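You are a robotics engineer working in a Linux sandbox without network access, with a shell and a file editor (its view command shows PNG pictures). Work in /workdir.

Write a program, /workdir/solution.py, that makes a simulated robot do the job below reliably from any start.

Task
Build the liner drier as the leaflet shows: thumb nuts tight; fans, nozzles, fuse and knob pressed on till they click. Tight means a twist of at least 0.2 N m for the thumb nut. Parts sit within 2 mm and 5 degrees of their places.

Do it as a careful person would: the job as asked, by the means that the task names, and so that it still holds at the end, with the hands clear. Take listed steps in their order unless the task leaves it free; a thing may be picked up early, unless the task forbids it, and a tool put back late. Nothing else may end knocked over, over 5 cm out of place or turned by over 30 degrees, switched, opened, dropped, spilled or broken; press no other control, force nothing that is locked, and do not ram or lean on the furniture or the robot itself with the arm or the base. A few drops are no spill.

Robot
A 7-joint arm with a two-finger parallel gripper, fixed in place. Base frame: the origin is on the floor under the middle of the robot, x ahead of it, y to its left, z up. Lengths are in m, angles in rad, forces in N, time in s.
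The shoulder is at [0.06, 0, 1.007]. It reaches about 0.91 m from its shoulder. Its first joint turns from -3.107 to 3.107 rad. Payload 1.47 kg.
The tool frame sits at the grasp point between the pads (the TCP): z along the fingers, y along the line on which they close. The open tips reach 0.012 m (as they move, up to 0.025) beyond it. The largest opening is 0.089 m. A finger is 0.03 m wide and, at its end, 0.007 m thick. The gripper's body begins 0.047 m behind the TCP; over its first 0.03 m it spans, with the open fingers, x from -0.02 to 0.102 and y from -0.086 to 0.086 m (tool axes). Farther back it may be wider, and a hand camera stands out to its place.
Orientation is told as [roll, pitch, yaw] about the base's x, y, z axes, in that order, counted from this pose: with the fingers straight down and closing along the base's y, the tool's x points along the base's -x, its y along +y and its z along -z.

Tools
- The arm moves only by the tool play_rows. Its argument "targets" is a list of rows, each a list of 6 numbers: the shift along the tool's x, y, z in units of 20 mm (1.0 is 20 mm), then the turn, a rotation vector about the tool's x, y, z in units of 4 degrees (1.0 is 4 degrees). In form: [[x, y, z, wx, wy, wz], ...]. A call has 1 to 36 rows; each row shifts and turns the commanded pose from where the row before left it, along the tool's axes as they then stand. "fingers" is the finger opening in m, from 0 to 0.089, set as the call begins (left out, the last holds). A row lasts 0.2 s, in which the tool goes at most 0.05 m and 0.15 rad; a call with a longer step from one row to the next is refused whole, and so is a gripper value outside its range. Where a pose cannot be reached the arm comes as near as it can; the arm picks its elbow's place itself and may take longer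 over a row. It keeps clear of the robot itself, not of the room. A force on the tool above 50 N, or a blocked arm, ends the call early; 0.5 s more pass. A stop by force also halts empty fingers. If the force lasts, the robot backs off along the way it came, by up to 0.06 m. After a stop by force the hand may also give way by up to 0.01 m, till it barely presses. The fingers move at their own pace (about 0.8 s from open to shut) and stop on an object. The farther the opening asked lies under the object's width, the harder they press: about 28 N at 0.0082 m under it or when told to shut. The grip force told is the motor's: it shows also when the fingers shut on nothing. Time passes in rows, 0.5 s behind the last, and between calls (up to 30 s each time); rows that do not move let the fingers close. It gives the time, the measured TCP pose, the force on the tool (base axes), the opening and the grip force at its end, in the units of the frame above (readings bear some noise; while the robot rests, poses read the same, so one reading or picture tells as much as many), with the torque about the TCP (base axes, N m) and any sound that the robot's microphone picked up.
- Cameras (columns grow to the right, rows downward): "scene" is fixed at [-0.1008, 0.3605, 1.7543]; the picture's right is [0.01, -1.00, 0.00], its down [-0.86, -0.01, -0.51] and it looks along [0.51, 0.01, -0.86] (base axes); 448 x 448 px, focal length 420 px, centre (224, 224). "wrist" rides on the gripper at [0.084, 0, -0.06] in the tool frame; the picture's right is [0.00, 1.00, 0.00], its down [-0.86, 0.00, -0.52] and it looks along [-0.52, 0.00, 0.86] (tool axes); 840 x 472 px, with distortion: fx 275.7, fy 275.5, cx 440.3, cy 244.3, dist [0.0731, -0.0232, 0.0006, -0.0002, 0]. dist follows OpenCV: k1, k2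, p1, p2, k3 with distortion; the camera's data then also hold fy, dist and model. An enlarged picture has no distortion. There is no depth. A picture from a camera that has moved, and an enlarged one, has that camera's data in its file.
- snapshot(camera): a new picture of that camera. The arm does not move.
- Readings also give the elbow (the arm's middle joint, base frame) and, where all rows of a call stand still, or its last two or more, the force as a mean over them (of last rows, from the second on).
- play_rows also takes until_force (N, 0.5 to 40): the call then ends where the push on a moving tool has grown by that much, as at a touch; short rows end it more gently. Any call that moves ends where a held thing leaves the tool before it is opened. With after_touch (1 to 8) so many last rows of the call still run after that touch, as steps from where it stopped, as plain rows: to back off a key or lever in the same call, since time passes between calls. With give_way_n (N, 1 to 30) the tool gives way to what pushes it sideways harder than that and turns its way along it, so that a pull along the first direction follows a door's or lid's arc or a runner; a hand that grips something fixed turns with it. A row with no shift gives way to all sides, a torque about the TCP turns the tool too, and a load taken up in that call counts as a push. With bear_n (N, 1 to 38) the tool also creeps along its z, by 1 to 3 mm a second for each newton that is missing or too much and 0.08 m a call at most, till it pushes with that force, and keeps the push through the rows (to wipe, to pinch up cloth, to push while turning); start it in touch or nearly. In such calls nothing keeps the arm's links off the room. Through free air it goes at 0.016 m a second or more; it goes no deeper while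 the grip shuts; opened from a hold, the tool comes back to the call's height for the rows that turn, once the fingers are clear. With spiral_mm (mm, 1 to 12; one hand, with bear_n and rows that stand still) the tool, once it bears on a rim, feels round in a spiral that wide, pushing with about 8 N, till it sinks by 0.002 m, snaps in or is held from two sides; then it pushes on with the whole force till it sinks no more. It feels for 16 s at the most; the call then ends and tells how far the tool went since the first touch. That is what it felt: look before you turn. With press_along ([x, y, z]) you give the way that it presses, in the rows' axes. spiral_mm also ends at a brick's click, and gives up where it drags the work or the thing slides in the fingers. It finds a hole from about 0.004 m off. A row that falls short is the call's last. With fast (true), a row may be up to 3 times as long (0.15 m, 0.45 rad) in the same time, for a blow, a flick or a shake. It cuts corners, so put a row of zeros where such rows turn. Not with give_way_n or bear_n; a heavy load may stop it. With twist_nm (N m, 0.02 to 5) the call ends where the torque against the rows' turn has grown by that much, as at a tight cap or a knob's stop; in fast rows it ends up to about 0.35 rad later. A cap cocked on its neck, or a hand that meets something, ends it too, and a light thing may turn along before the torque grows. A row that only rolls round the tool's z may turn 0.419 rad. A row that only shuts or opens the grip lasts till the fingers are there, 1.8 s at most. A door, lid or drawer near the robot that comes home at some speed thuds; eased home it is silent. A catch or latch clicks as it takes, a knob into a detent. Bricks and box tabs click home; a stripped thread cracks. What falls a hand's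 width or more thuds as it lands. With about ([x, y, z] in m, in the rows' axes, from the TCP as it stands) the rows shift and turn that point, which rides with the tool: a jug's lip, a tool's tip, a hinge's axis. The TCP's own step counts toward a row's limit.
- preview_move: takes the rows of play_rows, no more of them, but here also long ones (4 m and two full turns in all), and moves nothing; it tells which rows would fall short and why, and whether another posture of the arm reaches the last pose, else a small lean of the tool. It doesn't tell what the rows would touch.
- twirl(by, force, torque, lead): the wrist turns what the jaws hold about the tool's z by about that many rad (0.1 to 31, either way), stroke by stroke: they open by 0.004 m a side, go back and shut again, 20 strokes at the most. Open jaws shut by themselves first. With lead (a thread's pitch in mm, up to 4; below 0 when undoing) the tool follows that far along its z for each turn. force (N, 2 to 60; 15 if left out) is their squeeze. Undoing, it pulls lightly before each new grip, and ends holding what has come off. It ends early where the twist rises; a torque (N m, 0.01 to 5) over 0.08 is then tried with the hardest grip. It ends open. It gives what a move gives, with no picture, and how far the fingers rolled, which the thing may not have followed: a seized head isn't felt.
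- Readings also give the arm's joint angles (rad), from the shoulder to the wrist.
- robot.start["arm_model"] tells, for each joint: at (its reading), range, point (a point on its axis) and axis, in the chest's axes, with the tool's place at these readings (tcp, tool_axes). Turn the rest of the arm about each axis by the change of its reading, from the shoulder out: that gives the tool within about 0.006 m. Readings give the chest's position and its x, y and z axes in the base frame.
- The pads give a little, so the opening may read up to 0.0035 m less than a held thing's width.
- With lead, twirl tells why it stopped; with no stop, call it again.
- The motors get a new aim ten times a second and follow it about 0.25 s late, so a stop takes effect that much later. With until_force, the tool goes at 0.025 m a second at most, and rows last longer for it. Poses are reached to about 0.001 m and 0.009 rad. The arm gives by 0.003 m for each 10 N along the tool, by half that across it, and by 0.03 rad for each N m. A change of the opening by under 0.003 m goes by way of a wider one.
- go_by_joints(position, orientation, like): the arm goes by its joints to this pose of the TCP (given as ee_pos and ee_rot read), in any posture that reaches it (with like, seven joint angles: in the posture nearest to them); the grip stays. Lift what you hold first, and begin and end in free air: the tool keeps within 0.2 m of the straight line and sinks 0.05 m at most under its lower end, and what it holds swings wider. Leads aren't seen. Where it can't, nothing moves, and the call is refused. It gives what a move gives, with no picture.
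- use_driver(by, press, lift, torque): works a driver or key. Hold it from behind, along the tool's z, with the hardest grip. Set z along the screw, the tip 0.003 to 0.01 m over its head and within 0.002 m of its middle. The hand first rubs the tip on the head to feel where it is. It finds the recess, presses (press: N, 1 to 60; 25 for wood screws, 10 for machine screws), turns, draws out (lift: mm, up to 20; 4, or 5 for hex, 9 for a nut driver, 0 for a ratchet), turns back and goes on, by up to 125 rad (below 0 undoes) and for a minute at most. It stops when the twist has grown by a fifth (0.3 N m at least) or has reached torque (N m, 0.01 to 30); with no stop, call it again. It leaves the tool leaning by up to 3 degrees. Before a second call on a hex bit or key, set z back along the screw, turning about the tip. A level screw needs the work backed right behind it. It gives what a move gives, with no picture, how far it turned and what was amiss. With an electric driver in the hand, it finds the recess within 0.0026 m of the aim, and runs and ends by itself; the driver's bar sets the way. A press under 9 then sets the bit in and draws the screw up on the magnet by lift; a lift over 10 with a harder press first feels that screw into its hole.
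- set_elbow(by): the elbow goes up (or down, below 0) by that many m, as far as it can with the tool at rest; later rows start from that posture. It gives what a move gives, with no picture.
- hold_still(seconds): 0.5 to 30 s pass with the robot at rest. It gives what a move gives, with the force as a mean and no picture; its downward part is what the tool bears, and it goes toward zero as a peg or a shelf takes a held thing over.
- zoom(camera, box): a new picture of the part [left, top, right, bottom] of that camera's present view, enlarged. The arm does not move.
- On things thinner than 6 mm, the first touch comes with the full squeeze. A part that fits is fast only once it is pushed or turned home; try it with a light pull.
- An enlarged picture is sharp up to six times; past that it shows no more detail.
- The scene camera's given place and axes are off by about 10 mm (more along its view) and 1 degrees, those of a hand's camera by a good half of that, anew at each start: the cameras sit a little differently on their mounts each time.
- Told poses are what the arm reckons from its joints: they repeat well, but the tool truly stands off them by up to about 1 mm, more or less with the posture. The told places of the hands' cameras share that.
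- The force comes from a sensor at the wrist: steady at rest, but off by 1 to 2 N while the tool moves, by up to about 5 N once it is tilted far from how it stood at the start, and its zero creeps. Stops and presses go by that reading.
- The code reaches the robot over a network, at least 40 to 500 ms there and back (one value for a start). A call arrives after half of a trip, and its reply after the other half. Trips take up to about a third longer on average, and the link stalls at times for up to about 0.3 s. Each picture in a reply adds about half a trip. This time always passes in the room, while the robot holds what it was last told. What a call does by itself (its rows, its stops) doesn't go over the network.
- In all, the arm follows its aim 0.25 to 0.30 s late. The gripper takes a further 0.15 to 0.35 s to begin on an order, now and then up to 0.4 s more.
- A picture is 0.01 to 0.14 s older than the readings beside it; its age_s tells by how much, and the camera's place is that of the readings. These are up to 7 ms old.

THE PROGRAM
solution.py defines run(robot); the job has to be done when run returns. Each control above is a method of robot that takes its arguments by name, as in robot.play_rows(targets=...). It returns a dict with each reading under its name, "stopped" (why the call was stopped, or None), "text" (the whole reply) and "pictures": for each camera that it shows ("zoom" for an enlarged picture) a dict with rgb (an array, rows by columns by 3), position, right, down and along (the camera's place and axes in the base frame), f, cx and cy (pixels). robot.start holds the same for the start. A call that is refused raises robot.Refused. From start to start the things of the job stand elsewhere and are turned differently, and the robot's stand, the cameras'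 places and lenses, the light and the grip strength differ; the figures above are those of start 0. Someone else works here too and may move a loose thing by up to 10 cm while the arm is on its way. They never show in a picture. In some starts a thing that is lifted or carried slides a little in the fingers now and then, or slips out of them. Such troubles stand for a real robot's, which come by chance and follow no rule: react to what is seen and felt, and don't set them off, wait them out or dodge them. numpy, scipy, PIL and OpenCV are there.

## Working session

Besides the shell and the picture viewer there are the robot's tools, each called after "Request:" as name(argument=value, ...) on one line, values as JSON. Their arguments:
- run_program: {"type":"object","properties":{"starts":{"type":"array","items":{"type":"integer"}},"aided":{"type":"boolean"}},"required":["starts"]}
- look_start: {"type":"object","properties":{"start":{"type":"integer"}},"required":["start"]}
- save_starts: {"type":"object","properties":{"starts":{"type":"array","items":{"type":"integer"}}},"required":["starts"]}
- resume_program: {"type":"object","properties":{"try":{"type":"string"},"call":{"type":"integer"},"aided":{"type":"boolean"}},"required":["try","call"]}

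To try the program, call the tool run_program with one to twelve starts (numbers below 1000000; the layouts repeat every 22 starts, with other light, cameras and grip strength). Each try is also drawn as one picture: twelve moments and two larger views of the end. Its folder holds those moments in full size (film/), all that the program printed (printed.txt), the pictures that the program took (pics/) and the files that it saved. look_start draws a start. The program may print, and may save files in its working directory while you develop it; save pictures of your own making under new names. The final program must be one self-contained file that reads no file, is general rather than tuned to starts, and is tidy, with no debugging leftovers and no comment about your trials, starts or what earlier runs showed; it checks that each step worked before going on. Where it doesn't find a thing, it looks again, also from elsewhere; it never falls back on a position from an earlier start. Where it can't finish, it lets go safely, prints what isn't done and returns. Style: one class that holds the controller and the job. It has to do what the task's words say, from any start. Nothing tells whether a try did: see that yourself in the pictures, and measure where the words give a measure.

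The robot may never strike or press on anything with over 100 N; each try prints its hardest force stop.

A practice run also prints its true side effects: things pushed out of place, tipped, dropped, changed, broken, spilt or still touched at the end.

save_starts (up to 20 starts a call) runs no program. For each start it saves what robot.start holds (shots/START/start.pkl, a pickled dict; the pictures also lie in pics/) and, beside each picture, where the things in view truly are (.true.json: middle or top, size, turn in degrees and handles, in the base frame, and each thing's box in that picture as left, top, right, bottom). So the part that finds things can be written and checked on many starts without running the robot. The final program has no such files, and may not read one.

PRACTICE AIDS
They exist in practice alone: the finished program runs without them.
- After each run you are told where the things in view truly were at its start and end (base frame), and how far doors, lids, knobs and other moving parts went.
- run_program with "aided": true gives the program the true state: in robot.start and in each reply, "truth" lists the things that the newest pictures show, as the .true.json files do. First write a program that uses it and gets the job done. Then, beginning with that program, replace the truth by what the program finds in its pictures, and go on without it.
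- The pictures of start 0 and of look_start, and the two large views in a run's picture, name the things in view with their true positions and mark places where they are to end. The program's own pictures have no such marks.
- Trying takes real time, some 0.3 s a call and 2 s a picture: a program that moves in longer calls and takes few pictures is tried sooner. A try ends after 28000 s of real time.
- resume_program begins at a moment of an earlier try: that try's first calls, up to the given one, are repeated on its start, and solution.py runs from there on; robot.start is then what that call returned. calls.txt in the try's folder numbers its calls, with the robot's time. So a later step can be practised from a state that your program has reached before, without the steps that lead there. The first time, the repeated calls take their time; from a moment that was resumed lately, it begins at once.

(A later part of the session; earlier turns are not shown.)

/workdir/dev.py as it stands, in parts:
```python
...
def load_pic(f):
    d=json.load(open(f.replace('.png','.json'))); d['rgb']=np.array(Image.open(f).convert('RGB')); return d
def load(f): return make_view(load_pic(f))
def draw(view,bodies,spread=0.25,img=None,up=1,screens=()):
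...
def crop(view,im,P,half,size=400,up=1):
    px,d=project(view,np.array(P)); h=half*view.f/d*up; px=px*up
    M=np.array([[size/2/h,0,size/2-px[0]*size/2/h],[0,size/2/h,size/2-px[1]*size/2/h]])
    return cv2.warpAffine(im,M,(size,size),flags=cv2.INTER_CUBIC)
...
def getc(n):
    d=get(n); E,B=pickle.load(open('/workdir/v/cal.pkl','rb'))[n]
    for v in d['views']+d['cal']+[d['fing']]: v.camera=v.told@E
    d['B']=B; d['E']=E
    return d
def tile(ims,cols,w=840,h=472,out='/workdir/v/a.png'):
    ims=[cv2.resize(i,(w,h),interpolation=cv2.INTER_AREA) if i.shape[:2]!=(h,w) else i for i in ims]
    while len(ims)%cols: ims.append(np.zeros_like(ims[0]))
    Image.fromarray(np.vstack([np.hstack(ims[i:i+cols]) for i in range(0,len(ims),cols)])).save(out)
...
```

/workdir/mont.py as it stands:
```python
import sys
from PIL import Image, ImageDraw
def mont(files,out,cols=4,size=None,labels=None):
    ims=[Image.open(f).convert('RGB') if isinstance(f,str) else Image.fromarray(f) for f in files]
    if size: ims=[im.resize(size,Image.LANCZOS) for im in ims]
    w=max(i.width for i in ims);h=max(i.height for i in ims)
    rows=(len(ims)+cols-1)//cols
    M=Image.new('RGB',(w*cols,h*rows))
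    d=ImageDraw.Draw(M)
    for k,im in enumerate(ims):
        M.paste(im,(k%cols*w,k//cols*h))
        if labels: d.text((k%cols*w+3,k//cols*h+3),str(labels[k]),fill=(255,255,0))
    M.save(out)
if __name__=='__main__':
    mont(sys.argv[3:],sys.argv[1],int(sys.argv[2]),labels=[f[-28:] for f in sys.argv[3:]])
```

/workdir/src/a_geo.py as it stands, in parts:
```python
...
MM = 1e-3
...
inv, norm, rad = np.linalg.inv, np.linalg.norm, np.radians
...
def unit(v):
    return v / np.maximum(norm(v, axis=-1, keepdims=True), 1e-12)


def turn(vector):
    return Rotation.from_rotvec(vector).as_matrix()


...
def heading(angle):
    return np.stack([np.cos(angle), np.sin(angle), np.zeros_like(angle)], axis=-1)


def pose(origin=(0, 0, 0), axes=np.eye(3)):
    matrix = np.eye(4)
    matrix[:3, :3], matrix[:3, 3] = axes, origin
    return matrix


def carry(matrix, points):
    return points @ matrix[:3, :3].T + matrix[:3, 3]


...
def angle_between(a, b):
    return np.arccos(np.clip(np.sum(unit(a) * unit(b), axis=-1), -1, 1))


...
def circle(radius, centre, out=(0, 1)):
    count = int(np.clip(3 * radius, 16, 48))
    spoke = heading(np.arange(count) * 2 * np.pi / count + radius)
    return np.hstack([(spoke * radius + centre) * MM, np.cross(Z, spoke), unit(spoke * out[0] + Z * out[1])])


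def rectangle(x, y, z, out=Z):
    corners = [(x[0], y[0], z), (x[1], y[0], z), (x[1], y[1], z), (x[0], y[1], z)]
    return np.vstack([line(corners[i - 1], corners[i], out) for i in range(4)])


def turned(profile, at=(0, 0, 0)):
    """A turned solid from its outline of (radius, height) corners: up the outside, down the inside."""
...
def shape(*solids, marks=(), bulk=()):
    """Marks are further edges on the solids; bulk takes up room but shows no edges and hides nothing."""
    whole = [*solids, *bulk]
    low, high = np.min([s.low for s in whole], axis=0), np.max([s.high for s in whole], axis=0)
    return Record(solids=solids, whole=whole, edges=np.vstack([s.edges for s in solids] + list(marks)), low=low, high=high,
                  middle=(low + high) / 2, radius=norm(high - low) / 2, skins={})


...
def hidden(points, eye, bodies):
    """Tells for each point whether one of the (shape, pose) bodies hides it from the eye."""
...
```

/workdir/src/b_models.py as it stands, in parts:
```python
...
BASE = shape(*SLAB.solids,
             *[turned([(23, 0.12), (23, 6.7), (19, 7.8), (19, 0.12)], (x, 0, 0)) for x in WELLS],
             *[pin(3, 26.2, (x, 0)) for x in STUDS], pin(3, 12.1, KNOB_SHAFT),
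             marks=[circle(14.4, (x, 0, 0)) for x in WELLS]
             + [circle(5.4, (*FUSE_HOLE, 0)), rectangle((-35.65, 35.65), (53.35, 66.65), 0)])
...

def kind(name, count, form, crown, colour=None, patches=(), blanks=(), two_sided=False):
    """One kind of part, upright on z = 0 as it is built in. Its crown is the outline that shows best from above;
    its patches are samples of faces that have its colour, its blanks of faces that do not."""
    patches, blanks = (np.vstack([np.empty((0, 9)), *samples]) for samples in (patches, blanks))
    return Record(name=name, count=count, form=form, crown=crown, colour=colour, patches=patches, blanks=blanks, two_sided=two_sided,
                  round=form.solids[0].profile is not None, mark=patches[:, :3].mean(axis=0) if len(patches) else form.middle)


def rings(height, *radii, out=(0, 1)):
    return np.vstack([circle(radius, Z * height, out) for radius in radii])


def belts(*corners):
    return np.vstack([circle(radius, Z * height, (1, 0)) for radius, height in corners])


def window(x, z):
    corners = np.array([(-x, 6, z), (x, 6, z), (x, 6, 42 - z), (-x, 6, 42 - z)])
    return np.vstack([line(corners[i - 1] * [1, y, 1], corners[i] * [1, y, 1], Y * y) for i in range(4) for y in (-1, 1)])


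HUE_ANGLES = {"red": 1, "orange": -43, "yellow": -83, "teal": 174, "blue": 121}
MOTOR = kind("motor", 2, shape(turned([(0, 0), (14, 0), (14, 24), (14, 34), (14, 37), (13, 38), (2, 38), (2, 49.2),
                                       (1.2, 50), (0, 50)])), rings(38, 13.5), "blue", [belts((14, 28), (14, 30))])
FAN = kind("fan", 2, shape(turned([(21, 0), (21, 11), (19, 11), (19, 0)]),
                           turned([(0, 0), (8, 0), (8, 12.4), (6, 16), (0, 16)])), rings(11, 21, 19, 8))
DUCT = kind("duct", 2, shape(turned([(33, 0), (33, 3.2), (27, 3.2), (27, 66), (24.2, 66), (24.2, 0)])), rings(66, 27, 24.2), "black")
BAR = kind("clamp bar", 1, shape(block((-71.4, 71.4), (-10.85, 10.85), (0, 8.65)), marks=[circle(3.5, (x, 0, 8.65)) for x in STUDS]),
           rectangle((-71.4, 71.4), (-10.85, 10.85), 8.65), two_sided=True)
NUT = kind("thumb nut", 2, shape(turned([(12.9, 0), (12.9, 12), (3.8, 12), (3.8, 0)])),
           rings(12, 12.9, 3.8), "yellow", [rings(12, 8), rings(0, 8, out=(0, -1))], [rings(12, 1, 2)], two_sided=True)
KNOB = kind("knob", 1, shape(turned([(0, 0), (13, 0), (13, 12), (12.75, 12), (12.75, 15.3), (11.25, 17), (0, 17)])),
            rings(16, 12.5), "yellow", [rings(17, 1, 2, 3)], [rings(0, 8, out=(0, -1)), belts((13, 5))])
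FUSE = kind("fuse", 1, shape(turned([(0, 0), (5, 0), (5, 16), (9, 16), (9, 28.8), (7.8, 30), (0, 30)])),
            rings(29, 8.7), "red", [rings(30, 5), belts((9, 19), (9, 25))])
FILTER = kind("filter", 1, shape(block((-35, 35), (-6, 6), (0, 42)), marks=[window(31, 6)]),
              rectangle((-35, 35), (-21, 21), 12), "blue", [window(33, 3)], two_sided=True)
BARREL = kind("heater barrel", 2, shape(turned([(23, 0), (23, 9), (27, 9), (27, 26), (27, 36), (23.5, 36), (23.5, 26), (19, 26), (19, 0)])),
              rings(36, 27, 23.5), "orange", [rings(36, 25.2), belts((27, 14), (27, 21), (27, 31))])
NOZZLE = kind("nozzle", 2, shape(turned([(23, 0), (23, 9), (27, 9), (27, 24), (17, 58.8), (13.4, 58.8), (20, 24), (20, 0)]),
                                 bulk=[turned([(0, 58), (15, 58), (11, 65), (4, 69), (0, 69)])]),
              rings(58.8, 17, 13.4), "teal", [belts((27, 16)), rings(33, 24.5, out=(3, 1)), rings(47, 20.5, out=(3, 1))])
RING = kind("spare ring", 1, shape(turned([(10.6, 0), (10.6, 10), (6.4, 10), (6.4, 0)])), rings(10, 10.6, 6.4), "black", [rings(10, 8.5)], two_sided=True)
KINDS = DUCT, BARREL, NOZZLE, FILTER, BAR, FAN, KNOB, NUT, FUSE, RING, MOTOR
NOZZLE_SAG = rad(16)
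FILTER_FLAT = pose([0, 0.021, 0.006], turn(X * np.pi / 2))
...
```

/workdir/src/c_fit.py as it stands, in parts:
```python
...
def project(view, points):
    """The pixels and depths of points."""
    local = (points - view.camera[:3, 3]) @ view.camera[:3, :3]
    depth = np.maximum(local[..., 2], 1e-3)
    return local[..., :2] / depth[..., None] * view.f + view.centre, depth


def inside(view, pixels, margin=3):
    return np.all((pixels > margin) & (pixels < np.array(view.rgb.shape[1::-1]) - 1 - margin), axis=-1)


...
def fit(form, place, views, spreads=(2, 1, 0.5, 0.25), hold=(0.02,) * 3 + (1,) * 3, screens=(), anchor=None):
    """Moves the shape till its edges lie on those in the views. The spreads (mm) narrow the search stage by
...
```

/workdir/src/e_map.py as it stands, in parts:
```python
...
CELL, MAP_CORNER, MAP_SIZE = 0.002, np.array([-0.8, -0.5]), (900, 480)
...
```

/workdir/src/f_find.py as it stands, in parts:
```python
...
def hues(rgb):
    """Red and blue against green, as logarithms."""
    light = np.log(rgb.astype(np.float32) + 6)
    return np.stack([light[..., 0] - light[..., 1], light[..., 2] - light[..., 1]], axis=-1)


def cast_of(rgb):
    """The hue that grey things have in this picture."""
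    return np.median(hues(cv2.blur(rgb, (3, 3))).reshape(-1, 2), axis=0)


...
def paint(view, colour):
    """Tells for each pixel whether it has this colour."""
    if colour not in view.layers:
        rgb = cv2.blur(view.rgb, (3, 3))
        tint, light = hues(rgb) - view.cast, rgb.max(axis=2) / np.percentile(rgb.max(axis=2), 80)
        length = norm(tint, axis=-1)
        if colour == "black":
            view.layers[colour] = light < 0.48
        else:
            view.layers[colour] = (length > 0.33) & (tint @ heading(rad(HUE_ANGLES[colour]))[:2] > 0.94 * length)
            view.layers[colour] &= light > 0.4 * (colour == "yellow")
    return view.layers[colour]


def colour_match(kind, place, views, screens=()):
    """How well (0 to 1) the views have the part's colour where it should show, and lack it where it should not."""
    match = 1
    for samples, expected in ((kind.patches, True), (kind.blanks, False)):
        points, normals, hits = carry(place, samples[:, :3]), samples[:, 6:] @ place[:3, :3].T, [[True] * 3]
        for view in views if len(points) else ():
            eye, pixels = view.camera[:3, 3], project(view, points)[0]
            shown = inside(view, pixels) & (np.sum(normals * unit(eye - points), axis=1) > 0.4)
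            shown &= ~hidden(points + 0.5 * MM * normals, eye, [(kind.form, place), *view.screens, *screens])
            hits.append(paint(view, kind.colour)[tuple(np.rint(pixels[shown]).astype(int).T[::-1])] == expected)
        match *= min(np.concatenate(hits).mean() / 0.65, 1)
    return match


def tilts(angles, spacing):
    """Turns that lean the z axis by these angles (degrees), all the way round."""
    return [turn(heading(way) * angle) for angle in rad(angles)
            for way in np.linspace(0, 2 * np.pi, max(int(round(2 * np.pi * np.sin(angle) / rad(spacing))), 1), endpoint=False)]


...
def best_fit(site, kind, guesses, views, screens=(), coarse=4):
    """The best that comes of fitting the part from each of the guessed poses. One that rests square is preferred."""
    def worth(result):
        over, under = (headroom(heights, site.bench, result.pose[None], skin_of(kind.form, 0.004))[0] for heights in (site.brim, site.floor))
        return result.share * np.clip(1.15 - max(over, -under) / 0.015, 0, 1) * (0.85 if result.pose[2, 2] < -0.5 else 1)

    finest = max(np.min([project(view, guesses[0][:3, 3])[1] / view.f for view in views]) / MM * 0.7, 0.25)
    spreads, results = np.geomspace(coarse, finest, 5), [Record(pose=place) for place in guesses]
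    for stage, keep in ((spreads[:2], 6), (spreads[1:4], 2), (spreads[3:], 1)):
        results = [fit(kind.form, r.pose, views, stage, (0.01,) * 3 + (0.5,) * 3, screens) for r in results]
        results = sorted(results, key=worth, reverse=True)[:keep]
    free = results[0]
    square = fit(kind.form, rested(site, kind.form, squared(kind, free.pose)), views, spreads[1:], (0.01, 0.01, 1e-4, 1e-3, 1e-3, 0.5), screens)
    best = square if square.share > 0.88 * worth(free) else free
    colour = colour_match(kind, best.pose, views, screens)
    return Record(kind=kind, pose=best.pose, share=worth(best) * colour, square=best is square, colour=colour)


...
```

```bash
cd /workdir
cat > t18.py <<'EOF'
from dev import *
fs=sorted(glob.glob('runs/005_start9/pics/*zoom.png'))
F=pickle.load(open('v/F9.pkl','rb'))
V=[load(f) for f in fs]
cast=cast_of(load_pic('runs/005_start9/pics/000_wrist.png')['rgb'])
for v in V: v.camera=v.told@F; v.cast=cast
L=[(BARREL,[0.007,0.584,0.748],0),(FILTER,[0.073,0.525,0.748],-41),(FUSE,[0.133,0.452,0.748],0),(FAN,[0.269,0.295,0.74],0),(BAR,[0.324,0.144,0.74],-64),(DUCT,[0.581,0.247,0.748],0),(MOTOR,[0.558,0.149,0.748],0),(KNOB,[0.653,0.091,0.748],0),(NUT,[0.57,0.069,0.748],0),(NOZZLE,[0.515,0.023,0.748],0)]
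ims=[]
for i,(k,p,yaw) in enumerate(L):
    vs=V[2*i:2*i+2]; fl=np.full(MAP_SIZE,p[2],np.float32); site=Record(bench=pose([0.4,0.3,0.74]),floor=fl,brim=fl)
    g=pose(np.add(p,[0.001,-0.0015,0]),turn(Z*rad(yaw)))@(FILTER_FLAT if k is FILTER else np.eye(4))
    t=time.time(); r=best_fit(site,k,[g],vs,coarse=3); t=time.time()-t
    fr=fit(k.form,r.pose,vs,(1,.5,.25))
    o=[(q.name[:5],round(float(best_fit(site,q,[pose(p)],vs,coarse=3).share),2)) for q in (MOTOR,NUT,KNOB,FAN) if q is not k]
    print(k.name,'%.2f c%.2f'%(r.share,r.colour),r.square,((r.pose[:3,3]-g[:3,3])*1000).round(1),'free %.2f'%fr.share,((fr.pose-r.pose)[:3,3]*1000).round(1),np.degrees(angle_between(fr.pose[:3,2],r.pose[:3,2])).round(1),'mm/px %.2f'%(project(vs[0],g[:3,3])[1]/vs[0].f*1000),o,'%.2fs'%t)
    ims.append(crop(vs[0],draw(vs[0],[(k.form,r.pose)],up=2),carry(r.pose,k.form.middle),min(k.form.radius*.9,.05),330,2))
tile(ims,5,330,330)
EOF
python3 t18.py
```

```text
heater barrel 0.55 c1.00 True [-2.7  1.8  0.1] free 0.54 [ 0.3 -0.5  0.3] 0.7 mm/px 0.17 [('motor', 0.03), ('thumb', 0.02), ('knob', 0.02), ('fan', 0.18)] 0.28s
filter 0.52 c1.00 True [-1.6  2.7 -0.1] free 0.52 [ 0.2 -0.5 -0.1] 1.3 mm/px 0.16 [('motor', 0.01), ('thumb', 0.01), ('knob', 0.0), ('fan', 0.09)] 0.25s
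fuse 0.86 c1.00 False [-2.   1.2  1.3] free 0.86 [ 0.1 -0.  -0. ] 0.1 mm/px 0.18 [('motor', 0.01), ('thumb', 0.01), ('knob', 0.01), ('fan', 0.09)] 0.26s
fan 0.59 c1.00 True [-1.8  1.3  0.1] free 0.58 [-0.  -0.1  0.1] 0.5 mm/px 0.17 [('motor', 0.02), ('thumb', 0.04), ('knob', 0.01)] 0.22s
clamp bar 0.68 c1.00 True [-1.3  2.4  0.3] free 0.75 [-0.1  0.   0.3] 0.3 mm/px 0.22 [('motor', 0.01), ('thumb', 0.01), ('knob', 0.01), ('fan', 0.03)] 0.19s
duct 0.66 c1.00 True [-0.5  2.9 -0. ] free 0.68 [-0.1 -0.  -0. ] 0.3 mm/px 0.24 [('motor', 0.02), ('thumb', 0.01), ('knob', 0.0), ('fan', 0.09)] 0.22s
motor 0.58 c1.00 True [-0.6  2.5  0.1] free 0.60 [-0.5  0.3  0.4] 0.9 mm/px 0.18 [('thumb', 0.02), ('knob', 0.01), ('fan', 0.08)] 0.29s
knob 0.62 c1.00 True [-1.1  2.   0.2] free 0.72 [-0.3  0.1  0.5] 0.5 mm/px 0.16 [('motor', 0.03), ('thumb', 0.03), ('fan', 0.09)] 0.27s
thumb nut 0.44 c1.00 True [-1.8  2.1 -0. ] free 0.45 [ 0.1  0.2 -0.3] 1.4 mm/px 0.16 [('motor', 0.02), ('knob', 0.08), ('fan', 0.1)] 0.26s
nozzle 0.71 c1.00 True [-1.5  2.1 -0. ] free 0.57 [ 0.1 -0.   0. ] 0.1 mm/px 0.22 [('motor', 0.03), ('thumb', 0.01), ('knob', 0.01), ('fan', 0.15)] 0.28s
```

View /workdir/v/a.png

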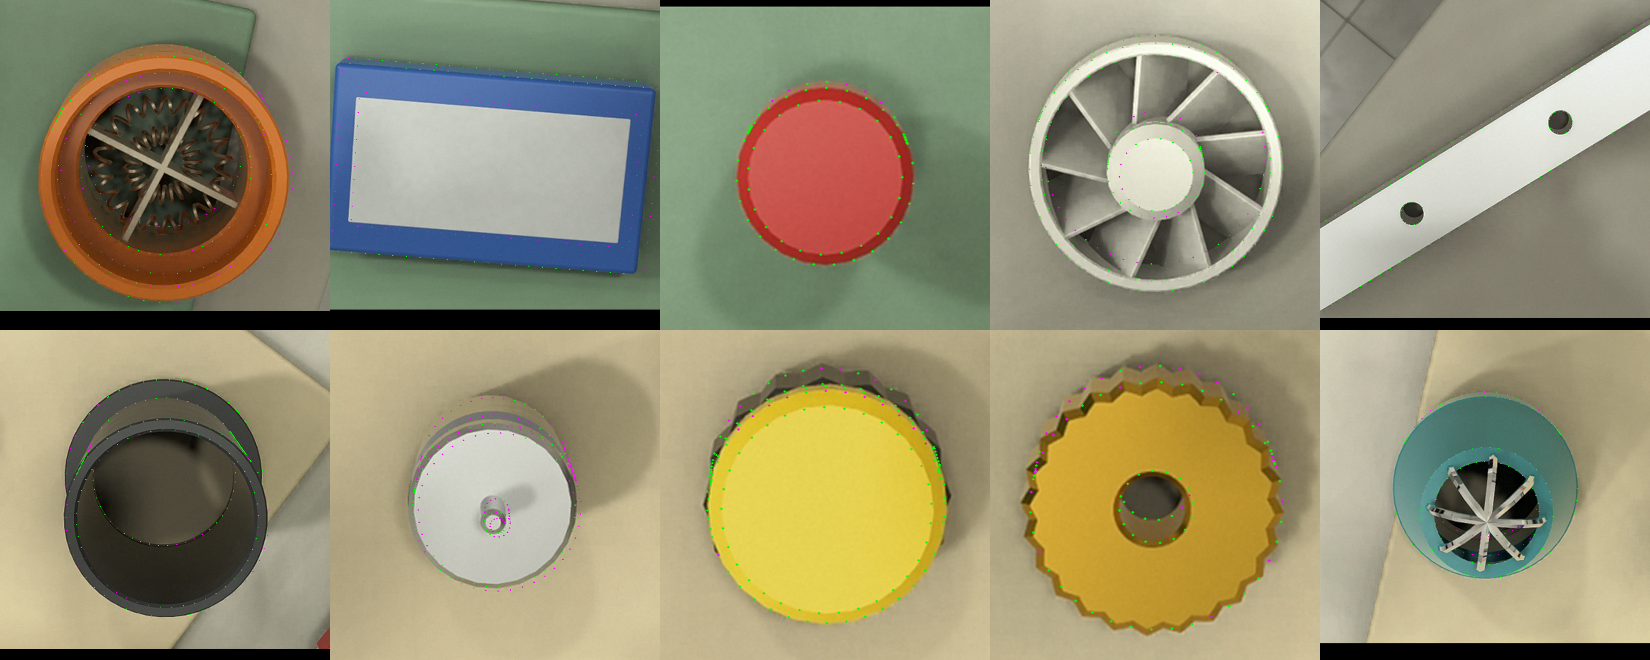

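```bash
cd /workdir && python3 - <<'EOF'
s=open('src/b_models.py').read()
s=s.replace('''def kind(name, count, form, crown, colour=None, patches=(), blanks=(), two_sided=False):
    """One kind of part, upright on z = 0 as it is built in. Its crown is the outline that shows best from above;
    its patches are samples of faces that have its colour, its blanks of faces that do not."""
    patches, blanks = (np.vstack([np.empty((0, 9)), *samples]) for samples in (patches, blanks))
    return Record(name=name, count=count, form=form, crown=crown, colour=colour, patches=patches, blanks=blanks, two_sided=two_sided,''','''def kind(name, count, form, crown, colour=None, patches=(), two_sided=False):
    """One kind of part, upright on z = 0 as it is built in. Its crown is the outline that shows best from above;
    its patches are samples of the faces that have its colour."""
    patches = np.vstack([np.empty((0, 9)), *patches])
    return Record(name=name, count=count, form=form, crown=crown, colour=colour, patches=patches, two_sided=two_sided,''')
s=s.replace(", [rings(12, 1, 2)], two_sided",", two_sided").replace(", [rings(0, 8, out=(0, -1)), belts((13, 5))]","")
s=s.replace("shape(turned([(12.9, 0), (12.9, 12), (3.8, 12), (3.8, 0)])),","shape(turned([(12.9, 0), (12.9, 12), (3.5, 12), (3.5, 0)]), marks=[rings(12, 3.7, 3.9, 4.1)]),")
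s=s.replace("FAN, KNOB, NUT,","FAN, NUT, KNOB,").replace("[window(31, 6)]","[window(30, 6)]").replace("[window(33, 3)]","[window(32.5, 3)]")
open('src/b_models.py','w').write(s)
s=open('src/f_find.py').read()
a=s.index('def colour_match('); b=s.index('def tilts(')
s=s[:a]+'''def colour_match(kind, place, views, screens=()):
    """How well (0 to 1) the views have the part's colour where it should show."""
    points, normals, hits = carry(place, kind.patches[:, :3]), kind.patches[:, 6:] @ place[:3, :3].T, [[True] * 3]
    for view in views if len(points) else ():
        eye, pixels = view.camera[:3, 3], project(view, points)[0]
        shown = inside(view, pixels) & (np.sum(normals * unit(eye - points), axis=1) > 0.4)
        shown &= ~hidden(points + 0.5 * MM * normals, eye, [(kind.form, place), *view.screens, *screens])
        hits.append(paint(view, kind.colour)[tuple(np.rint(pixels[shown]).astype(int).T[::-1])])
    return min(np.concatenate(hits).mean() / 0.65, 1)


'''+s[b:]
s=s.replace('''        tint, light = hues(rgb) - view.cast, rgb.max(axis=2) / np.percentile(rgb.max(axis=2), 80)
        length = norm(tint, axis=-1)
        if colour == "black":
            view.layers[colour] = light < 0.48
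        else:
            view.layers[colour] = (length > 0.33) & (tint @ heading(rad(HUE_ANGLES[colour]))[:2] > 0.94 * length)
            view.layers[colour] &= light > 0.4 * (colour == "yellow")
''','''        if colour == "black":
            view.layers[colour] = rgb.max(axis=2) < 0.48 * np.percentile(rgb.max(axis=2), 80)
        else:
            tint = hues(rgb) - view.cast
            length = norm(tint, axis=-1)
            view.layers[colour] = (length > 0.33) & (tint @ heading(rad(HUE_ANGLES[colour]))[:2] > 0.94 * length)
''')
s=s.replace("for view in views]) / MM * 0.7, 0.25)","for view in views]) / MM * 0.7, 0.2 * len(views))")
open('src/f_find.py','w').write(s)
EOF
cat > t19.py <<'EOF'
from dev import *
ims=[]
for n in (2,15):
    d=getc(n); C=[]
    for v in d['cal']:
        B=fit(BASE,d['B'],[v],(1,.5,.25)).pose
        for P in ((100,0,0),(-100,0,0),(0,60,0)):
            p=carry(B,np.array(P)*MM)
            if inside(v,project(v,p)[0],40): C.append((P[0]==0,abs(angle_between(v.camera[:3,3]-p,Z)-.35),v,B,P))
    for slot in (False,True):
      for _,_,v,B,P in sorted([c for c in C if c[0]==slot],key=lambda c:c[1])[:2]:
        im=np.clip((v.rgb/255.)**0.6*300,0,255).astype(np.uint8); im=cv2.resize(im,None,fx=4,fy=4,interpolation=cv2.INTER_CUBIC)
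        for D,col in ((10,(255,0,0)),(15,(0,255,0)),(20,(0,0,255)),(25,(255,255,0))):
            e=(rectangle((-35.65,35.65),(53.35,66.65),-D) if slot else circle(14.4,np.array(P)-Z*D))[::2]
            for q in (project(v,carry(B,e[:,:3]))[0]+.5)*4-.5: cv2.circle(im,(int(q[0]),int(q[1])),1,col,-1)
        ims.append(crop(v,im,carry(B,np.array(P)*MM-Z*.008),.042 if slot else .026,400,4))
tile(ims,4,400,400)
EOF
python3 t19.py; export OMP_NUM_THREADS=1; (python3 t15.py 0 2 5 7 > v/o1.txt 2>&1 &  python3 t15.py 10 11 15 19 > v/o2.txt 2>&1; wait); cat v/o1.txt v/o2.txt | sed 's/ b \[.*\]\].*kno:/ kno:/; s/ b \[.*thu/ thu/' ; grep -o 'thu:.*kno' v/o[12].txt; python3 t19.py
```

```text
0 t2+12 kno:0.49 fus:0.68 spa:0.75 mot:0.49,0.42
2 t2+17 kno:0.68 fus:0.61 spa:0.67 mot:0.55,0.51
5 t2+8 kno:0.62 fus:0.69 spa:0.59 mot:0.53,0.46
7 t2+12 kno:0.66 fus:0.66 spa:0.77 mot:0.53,0.52
10 t1+8 kno:0.68 6°/0 fus:0.66 spa:0.65 mot:0.59,0.48
11 t1+11 kno:0.55 fus:0.59 spa:0.62 mot:0.54,0.47
15 t1+10 kno:0.65 fus:0.60 spa:0.63 mot:0.60,0.43
19 t2+10 kno:0.65 fus:0.55 spa:0.59 mot:0.45,0.41
v/o1.txt:thu:0.66,0.49 kno
v/o1.txt:thu:0.67,0.51 kno
v/o1.txt:thu:0.63,0.67 kno
v/o1.txt:thu:0.55 39°/32,0.57 38°/33 kno
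v/o2.txt:thu:0.51 9°/0,0.69 kno
v/o2.txt:thu:0.54,0.50 e3 45°/40 kno
v/o2.txt:thu:0.68,0.51 kno
v/o2.txt:thu:0.62,0.71 kno
```

View /workdir/v/a.png

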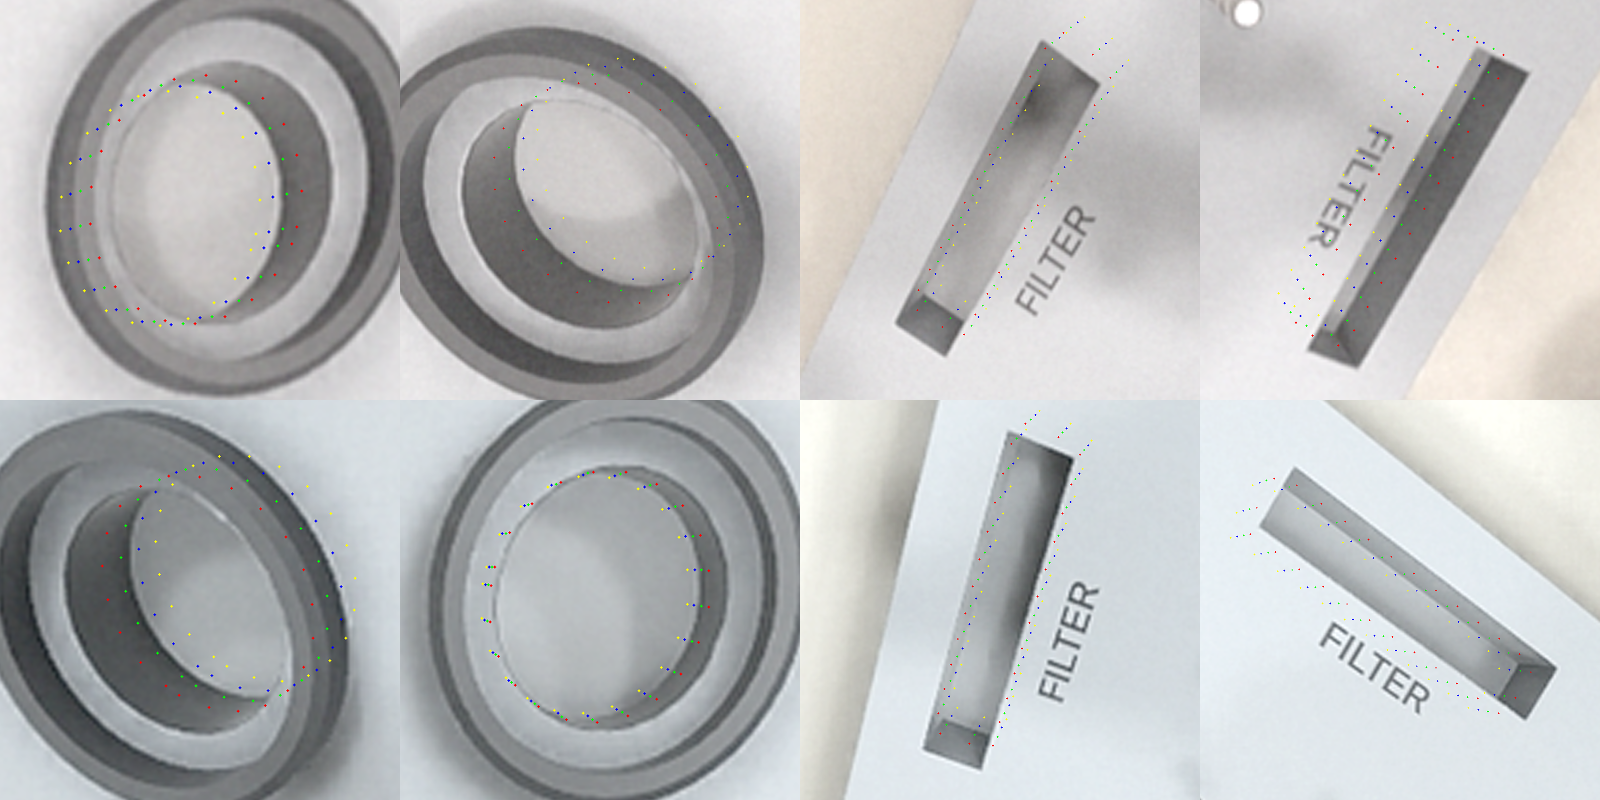

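```bash
cd /workdir && wc -l src/*.py dev.py
```

```text
  175 src/a_geo.py
  101 src/b_models.py
  113 src/c_fit.py
   60 src/d_arm.py
   91 src/e_map.py
  244 src/f_find.py
  114 src/g_job.py
   79 dev.py
  977 total
```

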